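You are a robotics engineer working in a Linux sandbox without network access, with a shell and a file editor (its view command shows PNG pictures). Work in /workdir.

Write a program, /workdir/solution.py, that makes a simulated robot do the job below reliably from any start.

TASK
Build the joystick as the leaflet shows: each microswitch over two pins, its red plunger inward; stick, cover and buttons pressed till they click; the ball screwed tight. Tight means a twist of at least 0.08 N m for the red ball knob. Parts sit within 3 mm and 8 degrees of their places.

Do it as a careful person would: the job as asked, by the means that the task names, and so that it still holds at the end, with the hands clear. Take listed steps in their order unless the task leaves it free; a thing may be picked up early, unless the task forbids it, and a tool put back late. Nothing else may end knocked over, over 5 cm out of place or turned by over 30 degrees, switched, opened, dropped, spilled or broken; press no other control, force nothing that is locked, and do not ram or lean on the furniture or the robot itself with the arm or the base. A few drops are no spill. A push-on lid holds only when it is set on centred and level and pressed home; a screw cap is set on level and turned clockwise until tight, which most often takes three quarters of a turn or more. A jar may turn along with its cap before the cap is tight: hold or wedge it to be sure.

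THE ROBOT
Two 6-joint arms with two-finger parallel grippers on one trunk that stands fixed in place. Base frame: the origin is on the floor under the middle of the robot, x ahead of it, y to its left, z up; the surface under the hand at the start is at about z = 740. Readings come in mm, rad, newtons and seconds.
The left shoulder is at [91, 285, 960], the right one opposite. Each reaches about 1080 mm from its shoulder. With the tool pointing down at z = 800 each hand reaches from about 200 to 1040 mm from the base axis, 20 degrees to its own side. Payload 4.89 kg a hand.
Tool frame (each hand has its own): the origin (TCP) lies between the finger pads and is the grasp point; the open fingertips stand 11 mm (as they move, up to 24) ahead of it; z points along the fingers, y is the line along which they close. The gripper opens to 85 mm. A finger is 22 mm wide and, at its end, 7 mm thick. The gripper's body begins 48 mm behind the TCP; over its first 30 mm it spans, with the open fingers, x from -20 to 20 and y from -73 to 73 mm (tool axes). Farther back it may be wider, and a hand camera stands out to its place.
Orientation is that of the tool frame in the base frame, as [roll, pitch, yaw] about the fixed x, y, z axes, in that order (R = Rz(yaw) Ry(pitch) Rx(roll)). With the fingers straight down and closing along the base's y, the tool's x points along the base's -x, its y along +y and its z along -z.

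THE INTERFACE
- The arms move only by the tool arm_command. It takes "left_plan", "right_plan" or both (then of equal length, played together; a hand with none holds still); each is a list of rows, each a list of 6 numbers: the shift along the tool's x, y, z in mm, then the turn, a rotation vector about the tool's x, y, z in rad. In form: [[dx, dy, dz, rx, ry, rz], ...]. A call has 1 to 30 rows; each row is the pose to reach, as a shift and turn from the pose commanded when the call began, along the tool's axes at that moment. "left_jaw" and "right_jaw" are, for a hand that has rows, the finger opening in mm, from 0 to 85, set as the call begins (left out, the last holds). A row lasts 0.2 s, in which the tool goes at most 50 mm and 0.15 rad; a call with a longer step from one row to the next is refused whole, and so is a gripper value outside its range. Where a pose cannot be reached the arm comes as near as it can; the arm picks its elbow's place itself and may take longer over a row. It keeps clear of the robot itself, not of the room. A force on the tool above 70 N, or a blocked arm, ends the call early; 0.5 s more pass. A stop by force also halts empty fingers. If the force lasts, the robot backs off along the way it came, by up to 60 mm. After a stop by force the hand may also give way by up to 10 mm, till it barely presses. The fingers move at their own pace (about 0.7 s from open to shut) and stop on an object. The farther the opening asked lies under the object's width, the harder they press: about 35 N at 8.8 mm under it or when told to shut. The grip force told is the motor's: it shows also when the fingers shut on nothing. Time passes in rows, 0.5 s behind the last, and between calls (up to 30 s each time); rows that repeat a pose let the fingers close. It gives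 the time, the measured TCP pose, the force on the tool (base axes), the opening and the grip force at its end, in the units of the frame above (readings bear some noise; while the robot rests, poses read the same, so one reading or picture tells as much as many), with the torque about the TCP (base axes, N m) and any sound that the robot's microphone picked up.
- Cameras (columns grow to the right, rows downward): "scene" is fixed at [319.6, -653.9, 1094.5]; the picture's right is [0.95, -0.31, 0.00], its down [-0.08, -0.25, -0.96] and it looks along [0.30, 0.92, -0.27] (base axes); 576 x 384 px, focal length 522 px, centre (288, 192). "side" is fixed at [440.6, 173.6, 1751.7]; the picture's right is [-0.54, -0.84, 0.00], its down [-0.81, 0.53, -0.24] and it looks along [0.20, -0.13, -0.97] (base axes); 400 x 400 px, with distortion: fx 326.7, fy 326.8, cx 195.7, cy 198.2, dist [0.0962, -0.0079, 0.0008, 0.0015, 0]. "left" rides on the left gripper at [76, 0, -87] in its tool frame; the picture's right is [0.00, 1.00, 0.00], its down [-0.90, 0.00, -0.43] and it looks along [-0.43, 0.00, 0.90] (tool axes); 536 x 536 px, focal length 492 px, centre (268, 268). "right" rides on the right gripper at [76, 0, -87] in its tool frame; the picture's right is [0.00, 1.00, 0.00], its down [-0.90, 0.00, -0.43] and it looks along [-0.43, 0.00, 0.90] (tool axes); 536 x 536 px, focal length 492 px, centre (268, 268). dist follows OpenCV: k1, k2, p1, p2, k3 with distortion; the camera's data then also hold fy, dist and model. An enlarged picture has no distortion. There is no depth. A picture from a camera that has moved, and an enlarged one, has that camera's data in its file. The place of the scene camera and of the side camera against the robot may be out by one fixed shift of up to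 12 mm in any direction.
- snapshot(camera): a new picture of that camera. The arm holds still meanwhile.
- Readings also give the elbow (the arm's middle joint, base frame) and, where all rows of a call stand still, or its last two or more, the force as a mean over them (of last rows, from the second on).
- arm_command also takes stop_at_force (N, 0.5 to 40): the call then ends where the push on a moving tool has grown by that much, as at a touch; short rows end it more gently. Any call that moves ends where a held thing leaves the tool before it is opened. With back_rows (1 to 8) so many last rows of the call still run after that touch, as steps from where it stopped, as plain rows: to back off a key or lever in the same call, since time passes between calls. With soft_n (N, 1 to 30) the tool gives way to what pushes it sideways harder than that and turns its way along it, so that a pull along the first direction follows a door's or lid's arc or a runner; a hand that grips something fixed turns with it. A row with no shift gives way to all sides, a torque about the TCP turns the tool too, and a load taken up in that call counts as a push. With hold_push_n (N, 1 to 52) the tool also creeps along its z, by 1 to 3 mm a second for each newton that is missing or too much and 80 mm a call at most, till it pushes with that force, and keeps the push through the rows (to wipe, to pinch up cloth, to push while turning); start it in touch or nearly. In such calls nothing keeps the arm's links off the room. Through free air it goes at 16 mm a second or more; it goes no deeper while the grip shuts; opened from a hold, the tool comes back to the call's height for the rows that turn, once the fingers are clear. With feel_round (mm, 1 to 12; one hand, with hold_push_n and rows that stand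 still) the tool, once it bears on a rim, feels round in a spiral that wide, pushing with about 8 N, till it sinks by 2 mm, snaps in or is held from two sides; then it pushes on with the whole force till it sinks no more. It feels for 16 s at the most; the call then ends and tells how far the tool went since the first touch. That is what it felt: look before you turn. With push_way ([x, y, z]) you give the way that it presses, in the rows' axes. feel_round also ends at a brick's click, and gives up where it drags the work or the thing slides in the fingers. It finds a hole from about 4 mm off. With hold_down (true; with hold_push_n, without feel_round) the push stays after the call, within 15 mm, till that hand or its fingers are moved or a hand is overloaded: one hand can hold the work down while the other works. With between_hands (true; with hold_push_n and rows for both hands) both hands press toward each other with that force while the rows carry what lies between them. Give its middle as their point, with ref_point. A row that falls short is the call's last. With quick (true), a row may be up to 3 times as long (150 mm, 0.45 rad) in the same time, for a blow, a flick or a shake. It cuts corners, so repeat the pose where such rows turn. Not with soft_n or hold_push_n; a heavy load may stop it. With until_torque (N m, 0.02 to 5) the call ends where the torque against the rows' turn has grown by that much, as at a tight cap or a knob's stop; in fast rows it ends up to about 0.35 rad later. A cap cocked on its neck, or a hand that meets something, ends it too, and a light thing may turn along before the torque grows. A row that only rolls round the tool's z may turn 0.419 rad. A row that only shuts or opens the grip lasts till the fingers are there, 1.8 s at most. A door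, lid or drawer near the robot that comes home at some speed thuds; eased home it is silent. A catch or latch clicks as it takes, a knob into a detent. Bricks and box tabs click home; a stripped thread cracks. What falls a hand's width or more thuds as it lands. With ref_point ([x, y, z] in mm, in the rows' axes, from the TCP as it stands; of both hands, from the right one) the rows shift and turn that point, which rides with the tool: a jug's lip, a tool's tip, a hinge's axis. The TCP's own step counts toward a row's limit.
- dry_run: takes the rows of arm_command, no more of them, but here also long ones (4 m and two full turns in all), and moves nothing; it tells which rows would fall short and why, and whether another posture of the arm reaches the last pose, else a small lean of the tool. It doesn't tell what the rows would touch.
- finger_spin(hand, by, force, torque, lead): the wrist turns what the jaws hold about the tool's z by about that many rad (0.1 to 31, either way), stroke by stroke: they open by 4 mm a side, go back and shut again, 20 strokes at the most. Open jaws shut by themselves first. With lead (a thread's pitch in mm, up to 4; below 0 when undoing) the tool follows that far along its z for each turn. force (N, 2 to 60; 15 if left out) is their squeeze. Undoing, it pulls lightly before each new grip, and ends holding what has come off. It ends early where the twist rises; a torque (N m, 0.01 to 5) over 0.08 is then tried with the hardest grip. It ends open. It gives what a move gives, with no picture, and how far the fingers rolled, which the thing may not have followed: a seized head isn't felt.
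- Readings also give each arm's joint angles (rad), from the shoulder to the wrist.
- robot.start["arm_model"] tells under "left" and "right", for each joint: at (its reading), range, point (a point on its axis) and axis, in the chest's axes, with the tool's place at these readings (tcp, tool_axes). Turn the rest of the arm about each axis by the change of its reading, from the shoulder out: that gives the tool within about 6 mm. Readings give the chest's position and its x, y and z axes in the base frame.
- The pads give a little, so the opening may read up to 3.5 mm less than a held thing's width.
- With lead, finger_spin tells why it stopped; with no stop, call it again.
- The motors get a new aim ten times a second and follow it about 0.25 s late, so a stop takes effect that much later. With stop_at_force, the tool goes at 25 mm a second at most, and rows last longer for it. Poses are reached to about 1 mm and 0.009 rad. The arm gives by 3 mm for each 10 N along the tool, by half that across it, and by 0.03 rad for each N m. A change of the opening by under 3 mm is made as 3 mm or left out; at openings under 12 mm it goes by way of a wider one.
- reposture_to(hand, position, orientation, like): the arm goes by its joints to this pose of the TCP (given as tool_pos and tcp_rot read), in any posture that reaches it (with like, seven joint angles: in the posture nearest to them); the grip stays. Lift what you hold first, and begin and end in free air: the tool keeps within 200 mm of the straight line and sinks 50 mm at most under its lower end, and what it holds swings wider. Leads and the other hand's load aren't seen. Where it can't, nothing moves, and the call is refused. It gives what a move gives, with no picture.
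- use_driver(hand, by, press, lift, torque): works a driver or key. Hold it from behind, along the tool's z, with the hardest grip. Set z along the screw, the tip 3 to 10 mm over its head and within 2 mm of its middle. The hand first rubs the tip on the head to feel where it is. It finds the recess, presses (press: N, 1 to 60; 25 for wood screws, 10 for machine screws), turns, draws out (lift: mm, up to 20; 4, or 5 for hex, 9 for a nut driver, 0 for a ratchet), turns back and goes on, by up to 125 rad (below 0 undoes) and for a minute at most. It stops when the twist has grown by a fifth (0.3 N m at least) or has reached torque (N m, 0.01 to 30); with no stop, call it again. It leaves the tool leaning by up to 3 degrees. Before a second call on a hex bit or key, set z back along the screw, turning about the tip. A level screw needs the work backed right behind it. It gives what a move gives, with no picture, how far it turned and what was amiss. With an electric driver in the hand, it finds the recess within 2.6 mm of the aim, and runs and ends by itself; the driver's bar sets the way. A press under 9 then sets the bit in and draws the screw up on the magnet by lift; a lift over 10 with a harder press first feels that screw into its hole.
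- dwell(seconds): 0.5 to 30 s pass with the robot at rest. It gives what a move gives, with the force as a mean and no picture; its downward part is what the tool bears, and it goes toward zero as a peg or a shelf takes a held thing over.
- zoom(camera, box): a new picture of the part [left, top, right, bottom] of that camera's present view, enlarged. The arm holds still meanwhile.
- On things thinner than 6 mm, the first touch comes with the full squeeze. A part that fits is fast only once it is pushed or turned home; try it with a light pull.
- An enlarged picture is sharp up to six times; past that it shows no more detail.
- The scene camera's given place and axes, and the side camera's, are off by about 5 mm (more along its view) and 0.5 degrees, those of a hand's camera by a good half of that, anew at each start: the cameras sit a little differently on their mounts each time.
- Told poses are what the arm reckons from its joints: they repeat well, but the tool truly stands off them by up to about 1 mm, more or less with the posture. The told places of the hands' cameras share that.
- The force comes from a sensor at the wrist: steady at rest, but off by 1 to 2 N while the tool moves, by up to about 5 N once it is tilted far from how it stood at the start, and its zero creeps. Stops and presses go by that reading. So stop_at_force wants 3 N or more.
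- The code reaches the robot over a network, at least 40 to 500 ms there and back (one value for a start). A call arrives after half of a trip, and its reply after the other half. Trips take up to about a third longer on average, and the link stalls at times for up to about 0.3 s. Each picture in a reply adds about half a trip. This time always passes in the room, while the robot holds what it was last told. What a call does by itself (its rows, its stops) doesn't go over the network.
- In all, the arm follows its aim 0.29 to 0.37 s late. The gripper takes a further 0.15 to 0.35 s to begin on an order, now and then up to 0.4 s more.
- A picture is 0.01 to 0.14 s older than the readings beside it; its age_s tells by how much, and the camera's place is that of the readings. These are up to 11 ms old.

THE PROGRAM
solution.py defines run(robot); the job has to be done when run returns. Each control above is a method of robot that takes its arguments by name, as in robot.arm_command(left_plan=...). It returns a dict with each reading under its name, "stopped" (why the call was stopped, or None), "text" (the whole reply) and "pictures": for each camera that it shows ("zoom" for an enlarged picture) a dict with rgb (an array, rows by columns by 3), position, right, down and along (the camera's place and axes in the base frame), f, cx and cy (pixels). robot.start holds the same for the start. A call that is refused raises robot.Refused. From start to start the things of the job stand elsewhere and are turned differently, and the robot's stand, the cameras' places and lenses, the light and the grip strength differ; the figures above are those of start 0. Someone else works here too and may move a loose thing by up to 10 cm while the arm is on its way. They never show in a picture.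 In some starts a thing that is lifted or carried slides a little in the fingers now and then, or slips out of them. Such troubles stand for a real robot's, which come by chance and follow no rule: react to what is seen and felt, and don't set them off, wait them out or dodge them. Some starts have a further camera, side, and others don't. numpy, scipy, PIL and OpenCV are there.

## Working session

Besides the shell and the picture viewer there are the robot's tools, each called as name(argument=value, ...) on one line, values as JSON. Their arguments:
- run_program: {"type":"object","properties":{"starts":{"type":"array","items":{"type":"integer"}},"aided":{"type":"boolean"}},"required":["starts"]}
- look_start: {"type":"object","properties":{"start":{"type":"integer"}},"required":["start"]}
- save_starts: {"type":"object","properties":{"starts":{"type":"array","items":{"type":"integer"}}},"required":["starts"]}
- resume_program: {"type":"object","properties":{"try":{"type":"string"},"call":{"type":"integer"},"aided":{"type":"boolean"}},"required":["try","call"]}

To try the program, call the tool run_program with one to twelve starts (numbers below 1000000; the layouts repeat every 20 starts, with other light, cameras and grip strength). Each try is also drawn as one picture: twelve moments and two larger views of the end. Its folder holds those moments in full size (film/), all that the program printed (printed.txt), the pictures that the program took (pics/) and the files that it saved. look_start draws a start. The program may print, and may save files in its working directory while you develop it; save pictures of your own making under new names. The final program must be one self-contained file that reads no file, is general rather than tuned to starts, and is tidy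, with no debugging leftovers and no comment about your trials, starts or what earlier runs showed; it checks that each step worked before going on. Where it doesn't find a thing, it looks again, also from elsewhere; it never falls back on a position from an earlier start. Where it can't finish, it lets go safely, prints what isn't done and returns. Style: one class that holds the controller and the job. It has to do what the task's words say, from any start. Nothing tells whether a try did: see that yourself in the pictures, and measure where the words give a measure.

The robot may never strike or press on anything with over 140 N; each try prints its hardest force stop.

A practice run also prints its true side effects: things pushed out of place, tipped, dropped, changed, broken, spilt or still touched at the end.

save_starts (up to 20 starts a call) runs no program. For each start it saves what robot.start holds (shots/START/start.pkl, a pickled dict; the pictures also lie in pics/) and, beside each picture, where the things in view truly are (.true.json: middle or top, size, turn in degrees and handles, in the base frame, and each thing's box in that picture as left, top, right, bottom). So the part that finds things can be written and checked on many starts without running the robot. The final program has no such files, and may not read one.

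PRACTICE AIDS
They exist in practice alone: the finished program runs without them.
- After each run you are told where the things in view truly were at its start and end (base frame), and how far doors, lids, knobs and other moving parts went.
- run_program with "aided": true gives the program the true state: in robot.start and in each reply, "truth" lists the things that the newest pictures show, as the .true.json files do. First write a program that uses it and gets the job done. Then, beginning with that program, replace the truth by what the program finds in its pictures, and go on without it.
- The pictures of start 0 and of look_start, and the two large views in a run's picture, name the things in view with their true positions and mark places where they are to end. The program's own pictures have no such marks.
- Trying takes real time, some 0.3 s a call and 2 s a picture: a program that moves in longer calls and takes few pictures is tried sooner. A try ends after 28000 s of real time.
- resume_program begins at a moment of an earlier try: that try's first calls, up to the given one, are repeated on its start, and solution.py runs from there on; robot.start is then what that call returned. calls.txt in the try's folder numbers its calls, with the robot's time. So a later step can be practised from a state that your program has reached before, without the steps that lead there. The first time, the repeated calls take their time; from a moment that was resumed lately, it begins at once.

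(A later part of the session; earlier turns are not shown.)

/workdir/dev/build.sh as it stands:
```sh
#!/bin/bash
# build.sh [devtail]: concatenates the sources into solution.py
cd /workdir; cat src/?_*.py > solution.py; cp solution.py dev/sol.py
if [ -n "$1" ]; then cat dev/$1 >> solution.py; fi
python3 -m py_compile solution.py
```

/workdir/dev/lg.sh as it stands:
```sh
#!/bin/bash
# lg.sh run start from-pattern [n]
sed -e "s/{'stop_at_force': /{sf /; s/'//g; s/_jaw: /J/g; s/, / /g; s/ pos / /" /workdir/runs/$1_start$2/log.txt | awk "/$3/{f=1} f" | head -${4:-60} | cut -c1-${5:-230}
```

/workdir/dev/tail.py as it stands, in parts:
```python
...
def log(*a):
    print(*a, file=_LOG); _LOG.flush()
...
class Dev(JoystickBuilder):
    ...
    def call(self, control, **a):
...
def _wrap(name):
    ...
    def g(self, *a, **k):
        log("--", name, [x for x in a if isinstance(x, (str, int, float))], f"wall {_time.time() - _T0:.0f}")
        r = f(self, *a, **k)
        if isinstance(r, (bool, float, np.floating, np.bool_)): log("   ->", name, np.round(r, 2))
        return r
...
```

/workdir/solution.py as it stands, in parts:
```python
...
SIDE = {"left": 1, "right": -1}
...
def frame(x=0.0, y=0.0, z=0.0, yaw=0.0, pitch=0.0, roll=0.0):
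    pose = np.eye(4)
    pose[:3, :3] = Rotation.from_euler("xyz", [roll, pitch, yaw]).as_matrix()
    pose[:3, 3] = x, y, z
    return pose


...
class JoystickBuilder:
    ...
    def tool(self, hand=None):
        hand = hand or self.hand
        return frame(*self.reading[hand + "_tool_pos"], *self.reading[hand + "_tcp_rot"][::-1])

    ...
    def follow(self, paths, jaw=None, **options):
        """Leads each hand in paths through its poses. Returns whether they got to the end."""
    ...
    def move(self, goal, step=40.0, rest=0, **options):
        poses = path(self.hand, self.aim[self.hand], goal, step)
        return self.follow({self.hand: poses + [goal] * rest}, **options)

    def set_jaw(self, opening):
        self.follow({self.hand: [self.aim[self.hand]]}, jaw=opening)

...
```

run_program(starts=[10,5,2,3], aided=true)

```text
start 10: the program ran to its end; ended at 204 s after 116 calls; force stops 0; side effects: js stick is still touched; picture: runs/009_start10/film.png
truly, at the start (base frame, mm): joystick base middle [617.0, 14.0, 761.0], turned -90.0 degrees; microswitch middle [488.0, -137.0, 745.0], turned -145.0 degrees; microswitch middle [462.0, -210.0, 745.0], turned 118.0 degrees; microswitch middle [467.0, -40.0, 745.0], turned -165.0 degrees; microswitch middle [431.0, 117.0, 745.0], turned -143.0 degrees; yellow gate plate middle [676.0, -235.0, 744.0], turned 84.0 degrees; white dust washer middle [430.0, 56.0, 746.0], turned 180.0 degrees; steel stick middle [587.0, -261.0, 778.0], turned 18.0 degrees; joystick cover middle [548.0, 206.0, 764.0], turned -91.0 degrees; red fire button middle [649.0, 282.0, 755.0], turned 45.0 degrees; red fire button middle [676.0, 122.0, 755.0], turned 61.0 degrees; red ball knob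 middle [536.0, -266.0, 758.0], turned -88.0 degrees; pink stick holder middle [613.0, -114.0, 747.0], turned -90.0 degrees; black memory pack middle [575.0, -345.0, 753.0], turned -4.0 degrees; white mailer left inner wall middle [545.0, -441.0, 741.0], turned to 0.0 degrees (shut 90.0, open 0.0); joystick leaflet middle [888.0, -37.0, 873.0], turned -85.0 degrees
truly, at the end (base frame, mm): joystick base middle [617.0, 14.0, 761.0], turned -90.0 degrees; microswitch middle [595.0, 24.0, 766.0], turned -89.0 degrees; microswitch middle [605.0, -6.0, 766.0], turned 0.0 degrees; microswitch middle [625.0, 34.0, 766.0], turned 178.0 degrees; microswitch middle [635.0, 5.0, 766.0], turned 90.0 degrees; yellow gate plate middle [676.0, -235.0, 744.0], turned 84.0 degrees; white dust washer middle [430.0, 56.0, 746.0], turned 180.0 degrees; steel stick middle [615.0, 14.0, 791.0], turned 0.0 degrees; joystick cover middle [548.0, 206.0, 764.0], turned -91.0 degrees; red fire button middle [649.0, 282.0, 755.0], turned 45.0 degrees; red fire button middle [676.0, 122.0, 755.0], turned 61.0 degrees; red ball knob middle [536.0, -266.0, 758.0], turned -88.0 degrees; pink stick holder middle [613.0, -114.0, 747.0], turned -90.0 degrees; joystick leaflet middle [888.0, -37.0, 873.0], turned -85.0 degrees; black memory pack middle [575.0, -345.0, 753.0], turned -4.0 degrees
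truly, parts that move: white mailer left inner wall turns from 90 (shut) to 0 (open) degrees: 0 at the start, 0 to 0 on the way, 0 at the end; white mailer left front ear turns from 90 (shut) to 0 (open) degrees: -0 at the start, -0 to -0 on the way, -0 at the end; white mailer left wall top turns from 90 (shut) to 0 (open) degrees: 0 at the start, 0 to 0 on the way, 0 at the end; white mailer left outer wall turns from 90 (shut) to 0 (open) degrees: -0 at the start, -0 to -0 on the way, -0 at the end
 return _wrapit(obj, method, *args, **kwds)
    result = getattr(arr, method)(*args, **kwds)
numpy._core._exceptions._UFuncOutputCastingError: Cannot cast ufunc 'multiply' output from dtype('float64') to dtype('bool') with casting rule 'same_kind'

built 4 calls 116 t 203.8 wall 289

start 5: the program ran to its end; ended at 204 s after 120 calls; force stops 0; side effects: js stick is still touched; picture: runs/009_start5/film.png
truly, at the start (base frame, mm): joystick base middle [653.0, 65.0, 761.0], turned -85.0 degrees; microswitch middle [513.0, -239.0, 745.0], turned 136.0 degrees; microswitch middle [792.0, -57.0, 745.0], turned -63.0 degrees; microswitch middle [557.0, -135.0, 745.0], turned -18.0 degrees; microswitch middle [660.0, -131.0, 745.0], turned -54.0 degrees; yellow gate plate middle [780.0, 221.0, 744.0], turned -95.0 degrees; white dust washer middle [605.0, -212.0, 746.0], turned 130.0 degrees; steel stick middle [515.0, -6.0, 778.0], turned -24.0 degrees; joystick cover middle [602.0, 248.0, 764.0], turned 108.0 degrees; red fire button middle [484.0, 79.0, 755.0], turned 32.0 degrees; red fire button middle [768.0, 113.0, 755.0], turned -63.0 degrees; red ball knob middle [780.0, 16.0, 758.0], turned -138.0 degrees; black memory pack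 middle [625.0, -295.0, 753.0], turned -4.0 degrees; white mailer left inner wall middle [595.0, -391.0, 741.0], turned to 0.0 degrees (shut 90.0, open 0.0); white mailer left wall top middle [595.0, -420.0, 741.0], turned to 0.0 degrees (shut 90.0, open 0.0); white mailer left back ear middle [677.0, -455.0, 741.0], turned to 0.0 degrees (shut 90.0, open 0.0)
truly, at the end (base frame, mm): joystick base middle [653.0, 65.0, 761.0], turned -85.0 degrees; microswitch middle [659.0, 86.0, 766.0], turned -174.0 degrees; microswitch middle [631.0, 73.0, 766.0], turned -85.0 degrees; microswitch middle [644.0, 44.0, 766.0], turned 4.0 degrees; microswitch middle [672.0, 57.0, 766.0], turned 95.0 degrees; yellow gate plate middle [780.0, 221.0, 744.0], turned -95.0 degrees; white dust washer middle [605.0, -212.0, 746.0], turned 130.0 degrees; steel stick middle [652.0, 65.0, 791.0], turned 5.0 degrees; joystick cover middle [602.0, 248.0, 764.0], turned 108.0 degrees; red fire button middle [484.0, 79.0, 755.0], turned 32.0 degrees; red fire button middle [768.0, 113.0, 755.0], turned -63.0 degrees; red ball knob middle [780.0, 16.0, 758.0], turned -138.0 degrees; pink stick holder middle [663.0, -64.0, 747.0], turned -90.0 degrees; joystick leaflet middle [949.0, 99.0, 873.0], turned -91.0 degrees; black memory pack middle [625.0, -295.0, 753.0], turned -4.0 degrees
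truly, parts that move: white mailer left inner wall turns from 90 (shut) to 0 (open) degrees: 0 at the start, 0 to 0 on the way, 0 at the end; white mailer left wall top turns from 90 (shut) to 0 (open) degrees: 0 at the start, 0 to 0 on the way, 0 at the end; white mailer left back ear turns from 90 (shut) to 0 (open) degrees: 0 at the start, 0 to 0 on the way, 0 at the end; white mailer left front ear turns from 90 (shut) to 0 (open) degrees: -0 at the start, -0 to -0 on the way, -0 at the end; white mailer front wall turns from 90 (shut) to 0 (open) degrees: 0 at the start, 0 to 0 on the way, 0 at the end; white mailer left outer wall turns from 90 (shut) to 0 (open) degrees: -0 at the start, -0 to -0 on the way, -0 at the end
 return _wrapit(obj, method, *args, **kwds)
    result = getattr(arr, method)(*args, **kwds)
numpy._core._exceptions._UFuncOutputCastingError: Cannot cast ufunc 'multiply' output from dtype('float64') to dtype('bool') with casting rule 'same_kind'

built 4 calls 120 t 204.4 wall 304

start 2: the program ran to its end; ended at 232 s after 117 calls; force stops 0; side effects: js stick is still touched; picture: runs/009_start2/film.png
truly, at the start (base frame, mm): joystick base middle [538.0, 21.0, 761.0], turned -171.0 degrees; microswitch middle [562.0, -211.0, 745.0], turned 179.0 degrees; microswitch middle [403.0, -270.0, 745.0], turned -34.0 degrees; microswitch middle [699.0, -2.0, 745.0], turned 58.0 degrees; microswitch middle [636.0, -306.0, 745.0], turned 37.0 degrees; yellow gate plate middle [691.0, -175.0, 744.0], turned 86.0 degrees; white dust washer middle [584.0, 157.0, 746.0], turned 137.0 degrees; steel stick middle [480.0, -229.0, 778.0], turned -27.0 degrees; joystick cover middle [476.0, 179.0, 764.0], turned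 -89.0 degrees; red fire button middle [695.0, 172.0, 755.0], turned 16.0 degrees; red fire button middle [771.0, 239.0, 755.0], turned 33.0 degrees; red ball knob middle [660.0, -75.0, 758.0], turned -45.0 degrees; pink stick holder middle [613.0, -164.0, 747.0], turned -90.0 degrees; brass thumb nut middle [550.0, 563.0, 746.0], turned 90.0 degrees; brass thumb nut middle [612.0, 563.0, 746.0], turned 90.0 degrees; holding bar middle [640.0, 627.0, 758.0], turned -90.0 degrees
truly, at the end (base frame, mm): joystick base middle [538.0, 21.0, 761.0], turned -171.0 degrees; microswitch middle [544.0, 44.0, 766.0], turned -171.0 degrees; microswitch middle [532.0, 2.0, 766.0], turned 8.0 degrees; microswitch middle [516.0, 29.0, 766.0], turned -81.0 degrees; microswitch middle [559.0, 17.0, 766.0], turned 99.0 degrees; yellow gate plate middle [691.0, -175.0, 744.0], turned 86.0 degrees; white dust washer middle [584.0, 157.0, 746.0], turned 137.0 degrees; steel stick middle [538.0, 23.0, 791.0], turned 9.0 degrees; joystick cover middle [476.0, 179.0, 764.0], turned -89.0 degrees; red fire button middle [695.0, 172.0, 755.0], turned 16.0 degrees; red fire button middle [771.0, 239.0, 755.0], turned 33.0 degrees; red ball knob middle [660.0, -75.0, 758.0], turned -45.0 degrees; pink stick holder middle [613.0, -164.0, 747.0], turned -90.0 degrees; brass thumb nut middle [550.0, 563.0, 746.0], turned 90.0 degrees; brass thumb nut middle [612.0, 563.0, 746.0], turned 90.0 degrees; holding bar middle [640.0, 627.0, 758.0], turned -90.0 degrees
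truly, parts that move: white mailer left inner wall turns from 90 (shut) to 0 (open) degrees: 0 at the start, 0 to 0 on the way, 0 at the end
 return _wrapit(obj, method, *args, **kwds)
    result = getattr(arr, method)(*args, **kwds)
numpy._core._exceptions._UFuncOutputCastingError: Cannot cast ufunc 'multiply' output from dtype('float64') to dtype('bool') with casting rule 'same_kind'

built 4 calls 117 t 232.1 wall 319

start 3: the program ran to its end; ended at 291 s after 137 calls; force stops 0; side effects: js stick is still touched; picture: runs/009_start3/film.png
truly, at the start (base frame, mm): joystick base middle [570.0, 94.0, 761.0], turned -88.0 degrees; microswitch middle [739.0, -83.0, 745.0], turned 110.0 degrees; microswitch middle [451.0, -158.0, 745.0], turned -91.0 degrees; microswitch middle [470.0, -103.0, 745.0], turned 25.0 degrees; microswitch middle [447.0, 87.0, 745.0], turned 49.0 degrees; yellow gate plate middle [744.0, 133.0, 744.0], turned 85.0 degrees; white dust washer middle [709.0, -152.0, 746.0], turned -140.0 degrees; steel stick middle [655.0, 210.0, 778.0], turned -156.0 degrees; joystick cover middle [491.0, 290.0, 764.0], turned -7.0 degrees; red fire button middle [654.0, 260.0, 755.0], turned 113.0 degrees; red fire button middle [662.0, 318.0, 755.0], turned -70.0 degrees; red ball knob middle [599.0, -193.0, 758.0], turned 3.0 degrees; black memory pack middle [575.0, -295.0, 753.0], turned -4.0 degrees; pink stick holder middle [613.0, -64.0, 747.0], turned -90.0 degrees; white mailer left inner wall middle [545.0, -391.0, 741.0], turned to 0.0 degrees (shut 90.0, open 0.0); white mailer left wall top middle [545.0, -420.0, 741.0], turned to 0.0 degrees (shut 90.0, open 0.0)
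truly, at the end (base frame, mm): joystick base middle [570.0, 94.0, 761.0], turned -88.0 degrees; microswitch middle [548.0, 103.0, 766.0], turned -88.0 degrees; microswitch middle [577.0, 115.0, 766.0], turned -178.0 degrees; microswitch middle [560.0, 74.0, 766.0], turned 2.0 degrees; microswitch middle [589.0, 86.0, 766.0], turned 92.0 degrees; yellow gate plate middle [744.0, 133.0, 744.0], turned 85.0 degrees; white dust washer middle [709.0, -152.0, 746.0], turned -140.0 degrees; steel stick middle [569.0, 94.0, 791.0], turned -178.0 degrees; joystick cover middle [491.0, 290.0, 764.0], turned -7.0 degrees; red fire button middle [654.0, 260.0, 755.0], turned 113.0 degrees; red fire button middle [662.0, 318.0, 755.0], turned -70.0 degrees; red ball knob middle [599.0, -193.0, 758.0], turned 3.0 degrees; pink stick holder middle [613.0, -64.0, 747.0], turned -90.0 degrees; white mailer left front ear middle [463.0, -455.0, 741.0], turned to -0.0 degrees (shut 90.0, open 0.0); white mailer front wall middle [462.0, -570.0, 741.0], turned to 0.0 degrees (shut 90.0, open 0.0); white mailer left outer wall middle [545.0, -450.0, 741.0], turned to -0.0 degrees (shut 90.0, open 0.0)
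truly, parts that move: white mailer left inner wall turns from 90 (shut) to 0 (open) degrees: 0 at the start, 0 to 0 on the way, 0 at the end; white mailer left wall top turns from 90 (shut) to 0 (open) degrees: 0 at the start, 0 to 0 on the way, 0 at the end; white mailer left front ear turns from 90 (shut) to 0 (open) degrees: -0 at the start, -0 to -0 on the way, -0 at the end; white mailer front wall turns from 90 (shut) to 0 (open) degrees: 0 at the start, 0 to 0 on the way, 0 at the end; white mailer left outer wall turns from 90 (shut) to 0 (open) degrees: -0 at the start, -0 to -0 on the way, -0 at the end
52 the fingers missed the switch
 return _wrapit(obj, method, *args, **kwds)
    result = getattr(arr, method)(*args, **kwds)
numpy._core._exceptions._UFuncOutputCastingError: Cannot cast ufunc 'multiply' output from dtype('float64') to dtype('bool') with casting rule 'same_kind'

built 4 calls 137 t 290.7 wall 417
```

```bash
cd /workdir; sed -i 's/log("   ->", name, np.round(r, 2))/log("   ->", name, round(float(r), 2))/' dev/tail.py; dev/build.sh tail.py; dev/lg.sh 009 3 "^4[3-5] " 22 400; grep -h -A3 "> insert" runs/009_start{2,3}/log.txt | grep -E "insert|hold_push" | cut -c1-200; grep -c "r arm.*left_jaw" runs/009*/log.txt
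```

```text
43 t103 r arm 4 {rightJ60.0} [569.7 72.8 870.6] y2 err [-0.1 0.1 0.6] F [0.2 0.3 -0.1] Tz -0.01 gap 60.3  
   fit 44 base 2  [0.02 0.09 0.39 | 0.000 -0.000 -0.001] sup 0.74
-- pick [switch] wall 168
45 t107 r arm 13 {rightJ50.0} [449.2 -169.2 870.1] y90 err [0.3 0.3 0.1] F [-0.5 0.4 0.1] Tz -0.01 gap 50.4  
   fit 46 switch 1  [-0.26 -1.44 -0.32 | 0.000 -0.000 -0.082] sup 0.77
   fit 47 switch 1  [0.34 0.05 0.58 | -0.000 0.000 -0.007] sup 0.97
48 t110 r arm 1 {rightJ30.4} [450.5 -167.9 850.2] y88 err [0.1 -0.2 0.2] F [-0.4 0.0 0.4] Tz 0.0 gap 30.4  
49 t112 r arm 5  [451.0 -167.7 782.6] y88 err [0.6 0.0 -0.3] F [-0.2 0.7 0.0] Tz 0.01 gap 30.4  
50 t114 r arm 5 {sf 6.0} [450.9 -167.8 768.7] y88 err [0.5 -0.1 0.1] F [-0.6 0.2 0.6] Tz 0.0 gap 30.4  
51 t115 r arm 1 {rightJ8.399999999999999} [450.8 -167.8 768.7] y88 err [0.4 -0.1 0.1] F [-0.4 0.4 1.0] Tz 0.0 gap 9.1  
52 t117 r arm 1 {rightJ30.4} [450.8 -167.8 768.7] y88 err [0.4 -0.1 0.1] F [-0.3 0.3 0.6] Tz 0.0 gap 30.4  
!! the fingers missed the switch
53 t118 r arm 3  [450.6 -168.0 869.9] y88 err [0.2 -0.3 -0.1] F [-0.4 0.0 -0.6] Tz -0.02 gap 30.4  
54 t122 r arm 15 {leftJ85.0 rightJ85.0} [574.1 -200.6 1150.2] y0 err [-0.4 -0.2 -0.2] F [-0.1 0.7 -0.2] Tz 0.01 gap 84.8  
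57 t139 r arm 7 {leftJ85.0 rightJ85.0} [446.7 -130.1 1032.1] y0 err [0.1 0.1 -0.3] F [0.2 0.8 0.7] Tz 0.02 gap 84.8  
60 t151 r arm 9 {leftJ85.0 rightJ85.0} [716.5 -130.5 1032.5] y0 err [-0.1 -0.3 0.1] F [-0.6 0.9 0.7] Tz 0.02 gap 84.8  
SURVEY base [568.23  93.69] -88 [(plate [744.0 132.0] 1.0) (washer [709.0 -154.0] 1.0) (holder [614.0 -66.0] 1.0) (cover [492.0 291.0] 0.99) (switch [451.0 89.0] 0.99) (ball [600.0 -195.0] 0.95) (stick [655.0 210.0] 0.91) (switch [447.0 -257.0] 0.88) (switch [740.0 -81.0] 0.84) (button [663.0 318.0] 0.79) (button [655.0 259.0] 0.75) (pack [574.0 -296.0] 0.67)]
-- pick [switch] wall 248
63 t165 l arm 13  [450.1 479.7 999.7] y-0 err [0.1 -0.3 -0.3] F [0.0 -0.3 0.3] Tz 0.01 gap 85.3  
64 t169 r arm 15 {rightJ50.0} [447.3 -263.1 870.2] y83 err [0.3 0.1 0.2] F [-0.2 0.8 0.1] Tz -0.01 gap 49.9  
   fit 65 switch 1  [0.98 0.81 -0.04 | 0.000 0.000 0.025] sup 0.82
   fit 66 switch 1  [0.07 0.17 0.31 | 0.000 0.000 0.018] sup 1.00
   -> insert 0.11
   -> insert 0.13
   -> insert 0.18
   -> insert -0.32
   -> insert 6.4
117 t232 r arm 10 {'hold_push_n': 20} pos [539.0, 23.8, 818.1] y39 err [0.3, -0.1, -6.4] F [-3.2, -3.5, 17.8] Tz -0.01 gap 10.0  ['heard: snap']
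   -> insert -0.08
   -> insert -0.19
   -> insert -0.24
   -> insert 0.19
   -> insert 6.32
137 t291 l arm 10 {'hold_push_n': 20} pos [568.9, 94.2, 818.0] y-28 err [0.5, -0.1, -6.6] F [-4.0, 2.4, 19.5] Tz 0.01 gap 9.9  ['heard: snap']
runs/009_start10/log.txt:2
runs/009_start2/log.txt:3
runs/009_start3/log.txt:6
runs/009_start5/log.txt:3
```

run_program(starts=[10,5], aided=true)

```text
start 10: the program ran to its end; ended at 593 s after 260 calls; force stops 0; side effects: none; picture: runs/010_start10/film.png
truly, at the start (base frame, mm): joystick base middle [617.0, 14.0, 761.0], turned -90.0 degrees; microswitch middle [488.0, -137.0, 745.0], turned -145.0 degrees; microswitch middle [462.0, -210.0, 745.0], turned 118.0 degrees; microswitch middle [467.0, -40.0, 745.0], turned -165.0 degrees; microswitch middle [431.0, 117.0, 745.0], turned -143.0 degrees; yellow gate plate middle [676.0, -235.0, 744.0], turned 84.0 degrees; white dust washer middle [430.0, 56.0, 746.0], turned 180.0 degrees; steel stick middle [587.0, -261.0, 778.0], turned 18.0 degrees; joystick cover middle [548.0, 206.0, 764.0], turned -91.0 degrees; red fire button middle [649.0, 282.0, 755.0], turned 45.0 degrees; red fire button middle [676.0, 122.0, 755.0], turned 61.0 degrees; red ball knob middle [536.0, -266.0, 758.0], turned -88.0 degrees; pink stick holder middle [613.0, -114.0, 747.0], turned -90.0 degrees; black memory pack middle [575.0, -345.0, 753.0], turned -4.0 degrees; white mailer left inner wall middle [545.0, -441.0, 741.0], turned to 0.0 degrees (shut 90.0, open 0.0); joystick leaflet middle [888.0, -37.0, 873.0], turned -85.0 degrees
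truly, at the end (base frame, mm): joystick base middle [618.0, 14.0, 761.0], turned -90.0 degrees; microswitch middle [596.0, 24.0, 766.0], turned -89.0 degrees; microswitch middle [607.0, -6.0, 766.0], turned -1.0 degrees; microswitch middle [626.0, 34.0, 766.0], turned 179.0 degrees; microswitch middle [636.0, 4.0, 766.0], turned 90.0 degrees; yellow gate plate middle [616.0, 13.0, 775.0], turned 90.0 degrees; white dust washer middle [616.0, 13.0, 806.0], turned 177.0 degrees; steel stick middle [616.0, 13.0, 791.0], turned -3.0 degrees; joystick cover middle [616.0, 14.0, 776.0], turned -90.0 degrees; red fire button middle [654.0, -35.0, 785.0], turned 14.0 degrees; red fire button middle [654.0, 61.0, 785.0], turned 105.0 degrees; red ball knob middle [616.0, 13.0, 837.0], turned -88.0 degrees; pink stick holder middle [613.0, -114.0, 747.0], turned -90.0 degrees; joystick leaflet middle [888.0, -37.0, 873.0], turned -85.0 degrees; black memory pack middle [575.0, -345.0, 753.0], turned -4.0 degrees
truly, parts that move: white mailer left inner wall turns from 90 (shut) to 0 (open) degrees: 0 at the start, 0 to 0 on the way, 0 at the end; white mailer left front ear turns from 90 (shut) to 0 (open) degrees: -0 at the start, -0 to -0 on the way, -0 at the end; white mailer left wall top turns from 90 (shut) to 0 (open) degrees: 0 at the start, 0 to 0 on the way, 0 at the end; white mailer left outer wall turns from 90 (shut) to 0 (open) degrees: -0 at the start, -0 to -0 on the way, -0 at the end
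built 11 calls 260 t 593.1 wall 835

start 5: the program ran to its end; ended at 581 s after 253 calls; force stops 0; side effects: none; picture: runs/010_start5/film.png
truly, at the start (base frame, mm): joystick base middle [653.0, 65.0, 761.0], turned -85.0 degrees; microswitch middle [513.0, -239.0, 745.0], turned 136.0 degrees; microswitch middle [792.0, -57.0, 745.0], turned -63.0 degrees; microswitch middle [557.0, -135.0, 745.0], turned -18.0 degrees; microswitch middle [660.0, -131.0, 745.0], turned -54.0 degrees; yellow gate plate middle [780.0, 221.0, 744.0], turned -95.0 degrees; white dust washer middle [605.0, -212.0, 746.0], turned 130.0 degrees; steel stick middle [515.0, -6.0, 778.0], turned -24.0 degrees; joystick cover middle [602.0, 248.0, 764.0], turned 108.0 degrees; red fire button middle [484.0, 79.0, 755.0], turned 32.0 degrees; red fire button middle [768.0, 113.0, 755.0], turned -63.0 degrees; red ball knob middle [780.0, 16.0, 758.0], turned -138.0 degrees; black memory pack middle [625.0, -295.0, 753.0], turned -4.0 degrees; white mailer left inner wall middle [595.0, -391.0, 741.0], turned to 0.0 degrees (shut 90.0, open 0.0); white mailer left wall top middle [595.0, -420.0, 741.0], turned to 0.0 degrees (shut 90.0, open 0.0); white mailer left back ear middle [677.0, -455.0, 741.0], turned to 0.0 degrees (shut 90.0, open 0.0)
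truly, at the end (base frame, mm): joystick base middle [653.0, 64.0, 761.0], turned -85.0 degrees; microswitch middle [659.0, 85.0, 766.0], turned -174.0 degrees; microswitch middle [631.0, 72.0, 766.0], turned -85.0 degrees; microswitch middle [644.0, 43.0, 766.0], turned 6.0 degrees; microswitch middle [672.0, 56.0, 766.0], turned 95.0 degrees; yellow gate plate middle [651.0, 64.0, 775.0], turned 95.0 degrees; white dust washer middle [651.0, 64.0, 806.0], turned 162.0 degrees; steel stick middle [651.0, 64.0, 791.0], turned 4.0 degrees; joystick cover middle [651.0, 64.0, 776.0], turned -85.0 degrees; red fire button middle [685.0, 115.0, 785.0], turned 36.0 degrees; red fire button middle [693.0, 20.0, 785.0], turned -72.0 degrees; red ball knob middle [651.0, 64.0, 837.0], turned -117.0 degrees; pink stick holder middle [663.0, -64.0, 747.0], turned -90.0 degrees; joystick leaflet middle [949.0, 99.0, 873.0], turned -91.0 degrees; black memory pack middle [625.0, -295.0, 753.0], turned -4.0 degrees
truly, parts that move: white mailer left inner wall turns from 90 (shut) to 0 (open) degrees: 0 at the start, 0 to 0 on the way, 0 at the end; white mailer left wall top turns from 90 (shut) to 0 (open) degrees: 0 at the start, 0 to 0 on the way, 0 at the end; white mailer left back ear turns from 90 (shut) to 0 (open) degrees: 0 at the start, 0 to 0 on the way, 0 at the end; white mailer left front ear turns from 90 (shut) to 0 (open) degrees: -0 at the start, -0 to -0 on the way, -0 at the end; white mailer front wall turns from 90 (shut) to 0 (open) degrees: 0 at the start, 0 to 0 on the way, 0 at the end; white mailer left outer wall turns from 90 (shut) to 0 (open) degrees: -0 at the start, -0 to -0 on the way, -0 at the end
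built 11 calls 253 t 581.2 wall 825
```

```bash
cd /workdir; dev/lg.sh 010 10 "pick .plate" 400 330 | grep -vE "^[0-9]+ t[0-9]+ . arm [0-9]+  \[" | grep -vE "^-- (hover|insert|press)" | cut -c1-260
```

```text
-- pick [plate] wall 246
120 t207 r arm 13 {rightJ52.0} [677.5 -238.2 859.4] y83 err [-0.8 -0.7 -10.6] F [-0.8 0.3 0.3] Tz 0.01 gap 51.7  
   fit 121 plate 1  [0.38 0.75 0.13 | -0.000 0.000 0.021] sup 0.97
   fit 122 plate 1  [-0.03 -0.01 0.09 | 0.000 -0.000 0.000] sup 1.00
123 t209 r arm 1 {rightJ52.0} [675.7 -235.2 849.6] y83 err [0.0 -0.1 -0.4] F [-0.3 -0.2 0.3] Tz 0.02 gap 51.7  
128 t216 r arm 5 {sf 6.0} [675.7 -235.1 764.6] y83 err [0.4 0.4 -0.2] F [-0.4 0.2 0.1] Tz 0.01 gap 51.7  
129 t218 r arm 1 {rightJ30.0} [675.7 -235.1 764.6] y84 err [0.4 0.4 -0.2] F [-0.6 0.0 0.2] Tz 0.01 gap 40.1  
   fit 132 plate 1 held [-0.34 -0.01 -0.26 | -0.000 -0.001 -0.001] sup 0.98
   fit 132 base 6  [-0.06 0.23 -0.11 | -0.000 0.000 -0.001] sup 0.97
135 t228 r arm 14 {sf 6.0} [615.2 13.9 809.6] y90 err [-0.1 0.5 -0.3] F [-0.4 0.0 0.2] Tz 0.01 gap 40.1  
136 t231 r arm 11 {sf 6.0} [615.1 13.8 795.7] y90 err [-0.2 0.4 1.0] F [-0.4 0.0 2.1] Tz 0.03 gap 40.1  
   -> insert 0.03
137 t233 r arm 1 {rightJ48.0} [615.0 13.6 794.5] y90 err [-0.3 0.2 -0.2] F [-0.4 0.1 0.3] Tz 0.01 gap 48.5  
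139 t236 r arm 4 {rightJ60.0} [615.1 14.1 870.0] y90 err [-0.2 0.7 0.0] F [-0.3 -0.1 -0.2] Tz -0.01 gap 60.4  
   fit 140 base 7  [0.02 -0.02 0.13 | 0.000 0.000 0.001] sup 0.89
-- pick [cover] wall 286
142 t244 l arm 14 {leftJ56.0} [548.9 204.7 869.0] y-92 err [-0.1 -0.2 -1.0] F [-0.2 -0.3 -0.2] Tz 0.0 gap 56.4  
   fit 143 cover 1  [0.46 -1.38 -0.15 | -0.000 -0.000 -0.054] sup 1.00
   fit 144 cover 1  [0.02 0.01 -0.04 | -0.000 -0.000 -0.000] sup 1.00
145 t246 l arm 1 {leftJ56.0} [547.7 204.6 849.4] y-92 err [0.1 0.2 -0.6] F [-0.3 0.0 -0.1] Tz 0.01 gap 56.4  
147 t249 l arm 6 {sf 6.0} [548.0 204.6 799.9] y-92 err [0.4 0.2 -0.9] F [-0.6 -0.1 0.4] Tz 0.02 gap 56.4  
148 t251 l arm 1 {leftJ34.0} [547.9 204.6 799.9] y-92 err [0.3 0.2 -0.9] F [-0.8 0.5 0.1] Tz 0.01 gap 44.1  
   fit 151 cover 1 held [0.37 0.10 0.31 | 0.001 -0.001 -0.001] sup 0.87
   fit 151 base 7  [0.83 -0.05 0.03 | 0.000 0.000 -0.012] sup 0.93
153 t262 l arm 19 {sf 6.0} [616.1 13.7 823.1] y-91 err [0.9 0.4 -0.8] F [-0.6 -0.1 -0.2] Tz 0.0 gap 44.1  
157 t268 l arm 10 {sf 6.0} [615.3 12.5 813.2] y-91 err [0.3 -0.1 2.8] F [-0.3 0.1 1.9] Tz 0.05 gap 44.1 stopped in row 10 (left hand): TOUCH 
   -> insert 1.8
158 t271 l arm 10 {hold_push_n: 20} [615.4 12.5 812.9] y-91 err [0.4 -0.1 -0.3] F [-3.6 0.2 17.7] Tz 0.14 gap 44.1  
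   -> press 0.0
159 t274 l arm 10 {hold_push_n: 27} [615.1 12.7 810.8] y-91 err [-0.3 0.2 -2.1] F [-6.3 4.1 25.4] Tz 0.01 gap 44.1  [heard: snap]
   -> press 1.0
161 t278 l arm 1 {leftJ52.0} [615.1 12.7 810.8] y-91 err [0.0 0.0 -0.5] F [0.0 0.3 0.5] Tz 0.01 gap 52.1  
163 t281 l arm 4 {leftJ60.0} [615.4 12.9 870.1] y-91 err [0.2 -0.2 0.1] F [0.3 -0.3 -0.3] Tz -0.02 gap 60.0  
   fit 164 base 8  [0.58 -0.02 0.66 | -0.000 -0.000 0.007] sup 0.87
-- pick [button] wall 350
165 t285 l arm 14 {leftJ50.0} [650.1 279.3 869.6] y-0 err [0.6 -0.0 -0.4] F [-0.4 0.2 -0.4] Tz -0.02 gap 50.0  
   fit 166 button 1  [1.75 0.10 -1.32 | -0.000 -0.000 0.000] sup 0.84
   fit 167 button 1  [0.15 -0.03 -0.42 | -0.000 -0.000 -0.000] sup 0.82
168 t288 l arm 1 {leftJ39.6} [650.7 280.8 849.6] y-0 err [0.8 -0.1 -0.4] F [-0.1 -0.7 0.4] Tz 0.02 gap 40.1  
173 t295 l arm 6 {sf 6.0} [649.4 280.5 784.6] y-0 err [0.3 -0.5 -0.5] F [0.3 -0.4 0.0] Tz 0.01 gap 40.1  
174 t296 l arm 1 {leftJ17.6} [649.3 280.5 784.8] y-0 err [0.2 -0.5 -0.3] F [0.0 -0.4 0.6] Tz 0.02 gap 27.6  
   fit 177 button 1 held [-0.26 0.09 2.43 | -0.002 -0.007 -0.000] sup 0.75
   fit 178 button 1 held [0.74 -0.00 -0.80 | -0.001 -0.024 0.000] sup 0.68
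   fit 177 base 8  [-0.14 0.70 -0.11 | 0.000 -0.000 -0.002] sup 0.95
181 t308 l arm 16 {sf 6.0} [654.0 -35.9 816.0] y-31 err [0.6 -0.2 1.9] F [-0.9 0.5 2.6] Tz -0.01 gap 27.6  
   -> insert 0.87
182 t311 l arm 10 {hold_push_n: 20} [653.6 -35.4 814.6] y-31 err [0.2 0.3 0.5] F [-3.8 4.1 21.5] Tz 0.01 gap 27.6  [heard: snap]
   -> press 1.0
184 t314 l arm 1 {leftJ35.6} [653.6 -35.4 814.6] y-31 err [0.0 0.0 -0.5] F [-0.6 -0.8 -0.3] Tz 0.0 gap 35.5  
186 t317 l arm 4 {leftJ60.0} [653.3 -35.4 870.2] y-31 err [0.0 0.2 0.2] F [-0.1 -0.2 0.0] Tz -0.01 gap 60.4  
   fit 187 base 9  [-0.34 -0.18 0.29 | 0.000 -0.000 0.001] sup 0.94
-- pick [button] wall 397
188 t320 l arm 6 {leftJ50.0} [677.2 119.9 870.7] y-60 err [0.8 0.3 0.7] F [-0.5 -1.2 -0.1] Tz -0.01 gap 50.4  
   fit 189 button 1  [1.13 1.12 -1.12 | 0.000 -0.000 0.000] sup 0.91
   fit 189 button 1  [-1.06 -7.26 -0.01 | 0.000 -0.000 0.000] sup 0.26
   fit 190 button 1  [0.13 -0.05 -0.41 | -0.000 0.000 -0.000] sup 0.86
191 t322 l arm 1 {leftJ39.6} [676.7 120.3 850.9] y-60 err [0.5 -0.4 0.9] F [-0.3 -0.3 0.0] Tz -0.01 gap 39.5  
196 t329 l arm 6 {sf 6.0} [676.8 121.1 785.9] y-60 err [1.0 0.4 0.8] F [0.4 0.0 -0.3] Tz 0.0 gap 39.5  
197 t331 l arm 1 {leftJ17.6} [676.8 121.1 786.0] y-60 err [1.0 0.4 0.9] F [0.1 -0.4 0.6] Tz 0.0 gap 27.6  
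   fit 200 button 1 held [-0.48 -0.06 2.27 | -0.000 -0.014 0.000] sup 0.76
   fit 201 button 1 held [0.27 -0.03 -0.40 | -0.004 -0.013 -0.000] sup 0.65
   fit 200 base 9  [0.12 -0.42 0.08 | 0.000 -0.000 -0.001] sup 0.81
207 t346 l arm 16 {sf 6.0} [654.7 60.7 817.7] y-16 err [0.8 -0.3 1.7] F [-0.1 -0.6 2.8] Tz 0.0 gap 27.6  
   -> insert 0.74
208 t348 l arm 10 {hold_push_n: 20} [654.6 60.8 816.2] y-16 err [0.7 -0.2 0.2] F [-5.2 1.7 20.7] Tz -0.03 gap 27.6  [heard: snap]
   -> press 1.0
210 t351 l arm 1 {leftJ35.6} [654.4 60.9 816.3] y-16 err [-0.2 0.1 -0.4] F [-0.4 -0.7 0.7] Tz 0.0 gap 36.5  
212 t354 l arm 3 {leftJ60.0} [654.3 61.0 861.5] y-16 err [-0.3 0.2 -8.5] F [-0.5 -0.1 -0.5] Tz -0.02 gap 60.4  
   fit 213 base 10  [-0.02 0.02 0.38 | -0.000 -0.000 -0.000] sup 0.87
-- pick [washer] wall 444
214 t357 l arm 8 {leftJ50.0} [429.6 57.3 862.4] y-30 err [-0.5 0.6 -7.6] F [0.7 0.2 -0.3] Tz -0.03 gap 50.4  
   fit 215 washer 1  [1.15 1.73 0.09 | -0.000 -0.000 -0.000] sup 0.94
   fit 216 washer 1  [-0.08 -0.01 -0.02 | -0.000 -0.000 -0.000] sup 0.99
217 t359 l arm 1 {leftJ30.0} [429.4 55.9 842.4] y-30 err [-0.3 0.5 -7.6] F [0.1 0.2 0.3] Tz -0.01 gap 30.4  
220 t364 l arm 6 {sf 6.0} [429.5 55.8 765.5] y-30 err [-0.6 1.2 -2.6] F [0.0 -0.3 0.6] Tz -0.01 gap 30.4 stopped in row 6 (left hand): TOUCH 
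221 t366 l arm 1 {leftJ8.0} [429.4 55.7 766.2] y-30 err [-0.7 1.1 0.7] F [-0.6 -0.8 2.1] Tz 0.0 gap 17.3  
   fit 224 washer 1 held [-0.14 -0.07 0.07 | 0.002 -0.001 0.000] sup 0.90
   fit 225 washer 1 held [0.11 -0.03 -0.15 | -0.000 0.000 0.000] sup 1.00
   fit 224 base 10  [0.38 0.20 -0.48 | -0.000 0.000 0.000] sup 0.87
229 t376 l arm 5 {sf 6.0} [614.7 13.8 847.0] y-31 err [-0.5 0.8 -1.1] F [-0.1 -0.6 0.3] Tz 0.01 gap 17.3  
231 t382 l arm 16 {sf 6.0} [615.0 12.6 826.3] y-31 err [-0.4 0.0 1.2] F [-0.8 0.2 4.6] Tz -0.02 gap 17.3  
   -> insert 0.18
232 t383 l arm 1 {leftJ26.0} [615.1 12.6 826.3] y-31 err [-0.3 0.0 1.2] F [0.3 -0.2 0.3] Tz -0.02 gap 26.4  
234 t386 l arm 3 {leftJ60.0} [614.7 12.6 868.9] y-31 err [-0.7 0.0 -1.1] F [0.4 -0.7 -0.9] Tz -0.01 gap 60.4  
   fit 235 base 11  [0.28 0.01 0.50 | 0.000 -0.000 0.000] sup 0.71
-- pick [ball] wall 486
237 t393 r arm 9 {rightJ50.0} [539.3 -268.6 868.4] y30 err [0.1 0.1 -1.6] F [-0.4 0.2 0.1] Tz 0.01 gap 50.4  
   fit 238 ball 1  [0.38 0.09 -1.85 | -0.000 0.000 -0.000] sup 1.00
   fit 239 ball 1  [-0.38 -0.17 1.08 | 0.000 -0.000 0.000] sup 1.00
240 t395 r arm 1 {rightJ46.6} [536.3 -266.3 848.7] y30 err [0.1 -0.5 -1.3] F [-0.2 0.1 -0.3] Tz 0.01 gap 46.4  
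242 t400 r arm 12 {sf 6.0} [536.2 -266.2 770.9] y30 err [0.0 -0.4 -1.1] F [-0.3 -0.1 -0.2] Tz 0.03 gap 46.4  
243 t402 r arm 1 {rightJ24.6} [536.1 -266.2 771.0] y30 err [-0.1 -0.4 -1.0] F [-0.4 -0.2 0.5] Tz 0.03 gap 34.4  
   fit 246 ball 1 held [-0.10 0.04 0.41 | 0.000 0.000 -0.000] sup 0.96
   fit 247 ball 1 held [0.20 -0.02 -0.28 | -0.000 -0.001 0.000] sup 0.98
   fit 246 base 11  [-1.60 0.14 -0.39 | -0.000 -0.000 0.004] sup 0.72
253 t415 r arm 10 {sf 6.0} [615.3 14.0 855.9] y30 err [-0.7 -0.4 6.2] F [-0.1 0.1 0.0] Tz 0.0 gap 34.4 stopped in row 6 (right hand): TOUCH 
   -> insert 5.16
-- screw [] wall 520
254 t484 r fin 0 {hand: right by: 25.0 force: 25 torque: 0.06 lead: 1.0} [616.0 13.8 854.5] y-121 err [-0.0 -0.6 -1.4] F [-0.3 0.2 -0.7] Tz 0.0 gap 49.6  [fingers rolled: 18.326 strokes: 7]
255 t552 r fin 0 {hand: right by: 25.0 force: 25 torque: 0.06 lead: 1.0} [617.4 12.5 853.8] y-121 err [1.4 -1.3 -0.7] F [-0.3 0.2 -0.3] Tz 0.01 gap 48.8  [fingers rolled: 15.708 strokes: 6]
256 t589 r fin 0 {hand: right by: 25.0 force: 25 torque: 0.06 lead: 1.0} [616.6 13.3 854.0] y29 err [-0.8 0.8 0.2] F [0.1 0.1 -0.2] Tz 0.0 gap 49.2 the twist at the wrist rose to the torque asked for [fingers rolled: 3.264 strokes: 4 stopped: the twist at the 
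257 t590 r arm 1 {rightJ42.6} [616.6 13.3 854.0] y29 err [0.0 0.0 0.0] F [0.1 0.0 -0.1] Tz 0.0 gap 43.1  
259 t593 r arm 3 {rightJ60.0} [616.6 13.4 889.9] y29 err [0.0 0.1 -0.1] F [-0.2 0.3 -0.7] Tz 0.0 gap 60.0  
   fit 260 base 12  [0.34 0.30 -0.05 | -0.000 -0.000 -0.000] sup 0.76
```

View /workdir/runs/010_start10/film.png

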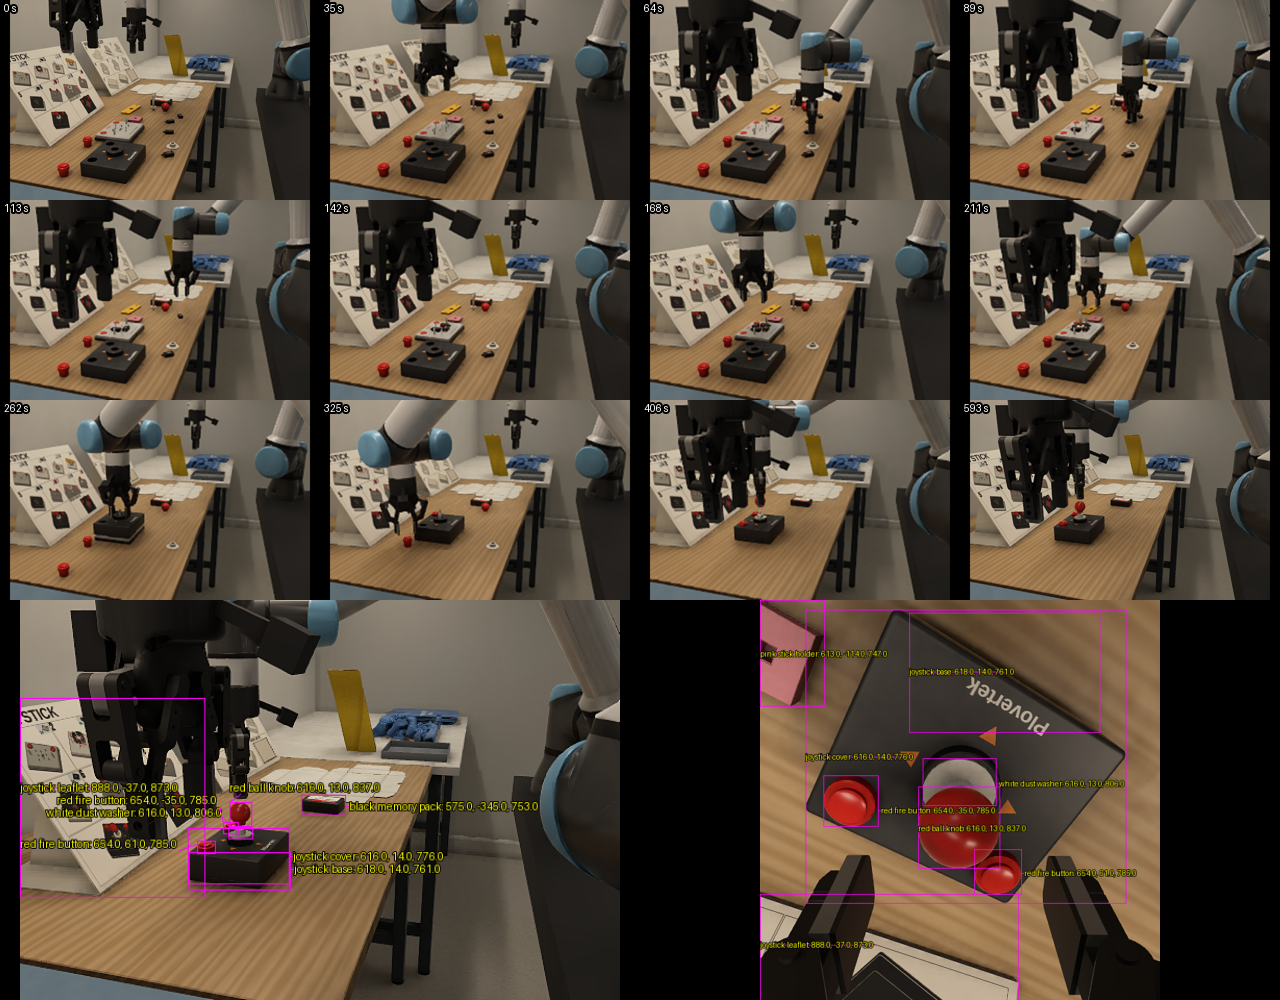

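```bash
cd /workdir; dev/lg.sh 010 10 "^207 " 7 170; dev/lg.sh 010 10 "^181 " 7 170; dev/lg.sh 010 5 "^-- screw" 5 400; grep -E "hold_push|> insert" runs/010_start5/log.txt | cut -c1-150 | tail -14; cat > dev/p1.py <<'E'
def run(robot):
    b = Dev.__new__(Dev); b.robot=robot; b.reading=dict(robot.start); b.aim={h:b.tool(h) for h in SIDE}; b.hand="right"
    def tr():
        r=b.call("snapshot",camera="scene"); log([(t['name'][:12],t['centre'][2],t['yaw']) for t in r['truth'] if 'ball' in t['name'] or 'cover' in t['name']])
    b.set_jaw(0); b.call("dwell",seconds=1); tr()
    for i in range(12):
        b.move(b.aim["right"]@frame(yaw=0.06),rest=3)
        if i%4==3: tr()
        if "crack" in b.reading["text"]: break
    b.set_jaw(45); tr(); b.set_jaw(0)
    for i in range(16):
        a=b.aim["right"]; b.follow({"right":[a]*3+[a@frame(yaw=0.08)]*4},hold_push_n=15)
        if i%4==3: tr()
        if "crack" in b.reading["text"]: break
    tr()
E
dev/build.sh tail.py; cat dev/p1.py >> solution.py
```

```text
207 t346 l arm 16 {sf 6.0} [654.7 60.7 817.7] y-16 err [0.8 -0.3 1.7] F [-0.1 -0.6 2.8] Tz 0.0 gap 27.6  
   -> insert 0.74
-- press [20] wall 427
208 t348 l arm 10 {hold_push_n: 20} [654.6 60.8 816.2] y-16 err [0.7 -0.2 0.2] F [-5.2 1.7 20.7] Tz -0.03 gap 27.6  [heard: snap]
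   -> press 1.0
209 t350 l arm 1  [654.6 60.8 816.2] y-16 err [0.0 0.0 -0.5] F [-4.3 1.6 19.0] Tz -0.03 gap 27.6  
210 t351 l arm 1 {leftJ35.6} [654.4 60.9 816.3] y-16 err [-0.2 0.1 -0.4] F [-0.4 -0.7 0.7] Tz 0.0 gap 36.5  
181 t308 l arm 16 {sf 6.0} [654.0 -35.9 816.0] y-31 err [0.6 -0.2 1.9] F [-0.9 0.5 2.6] Tz -0.01 gap 27.6  
   -> insert 0.87
-- press [20] wall 380
182 t311 l arm 10 {hold_push_n: 20} [653.6 -35.4 814.6] y-31 err [0.2 0.3 0.5] F [-3.8 4.1 21.5] Tz 0.01 gap 27.6  [heard: snap]
   -> press 1.0
183 t312 l arm 1  [653.6 -35.4 814.6] y-31 err [0.0 0.0 -0.5] F [-3.5 3.8 19.7] Tz 0.01 gap 27.6  
184 t314 l arm 1 {leftJ35.6} [653.6 -35.4 814.6] y-31 err [0.0 0.0 -0.5] F [-0.6 -0.8 -0.3] Tz 0.0 gap 35.5  
-- screw [] wall 514
247 t473 r fin 0 {hand: right by: 25.0 force: 25 torque: 0.06 lead: 1.0} [651.0 64.8 855.7] y-125 err [-0.6 0.9 -1.1] F [0.1 0.3 0.4] Tz 0.02 gap 48.5  [fingers rolled: 18.5 strokes: 7]
248 t540 r fin 0 {hand: right by: 25.0 force: 25 torque: 0.06 lead: 1.0} [651.4 63.6 855.1] y-124 err [0.4 -1.2 -0.6] F [-0.5 0.6 0.1] Tz 0.01 gap 48.5  [fingers rolled: 15.708 strokes: 6]
249 t577 r fin 0 {hand: right by: 25.0 force: 25 torque: 0.06 lead: 1.0} [651.8 63.7 856.0] y34 err [0.4 0.1 0.9] F [-0.4 1.1 -0.4] Tz 0.02 gap 48.5 the twist at the wrist rose to the torque asked for [fingers rolled: 3.264 strokes: 4 stopped: the twist at the wrist rose to the torque asked for]
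250 t578 r arm 1 {rightJ42.6} [651.8 63.7 855.9] y34 err [0.0 0.0 -0.1] F [-0.4 1.2 -0.1] Tz 0.02 gap 42.5  
   -> insert 0.16
   -> insert -0.0
   -> insert 6.2
119 t202 r arm 10 {'hold_push_n': 20} pos [652.0, 64.9, 817.5] y49 err [0.4, -0.5, -6.6] F [-3.7, -2.9, 19.1] Tz 0.02 gap 10.0  ['heard: snap']
   -> insert 0.15
   -> insert 2.61
160 t275 l arm 10 {'hold_push_n': 20} pos [652.4, 64.5, 815.5] y95 err [0.7, -1.1, 3.4] F [-4.6, 2.1, 18.3] Tz -0.03 gap 44.0  
161 t278 l arm 10 {'hold_push_n': 27} pos [651.9, 64.7, 814.1] y95 err [-0.5, 0.2, -1.4] F [-7.9, 3.2, 26.4] Tz -0.02 gap 44.0  ['heard: snap']
   -> insert 1.09
181 t309 l arm 10 {'hold_push_n': 20} pos [694.8, 19.3, 815.2] y-24 err [0.0, -0.4, 0.9] F [-4.0, 0.4, 21.6] Tz 0.05 gap 28.0  ['heard: snap']
   -> insert -0.09
207 t347 l arm 10 {'hold_push_n': 20} pos [686.4, 115.0, 816.2] y-10 err [1.0, 0.2, -0.3] F [-0.3, 1.5, 19.0] Tz 0.0 gap 27.5  ['heard: snap']
   -> insert -0.0
   -> insert 4.98
```

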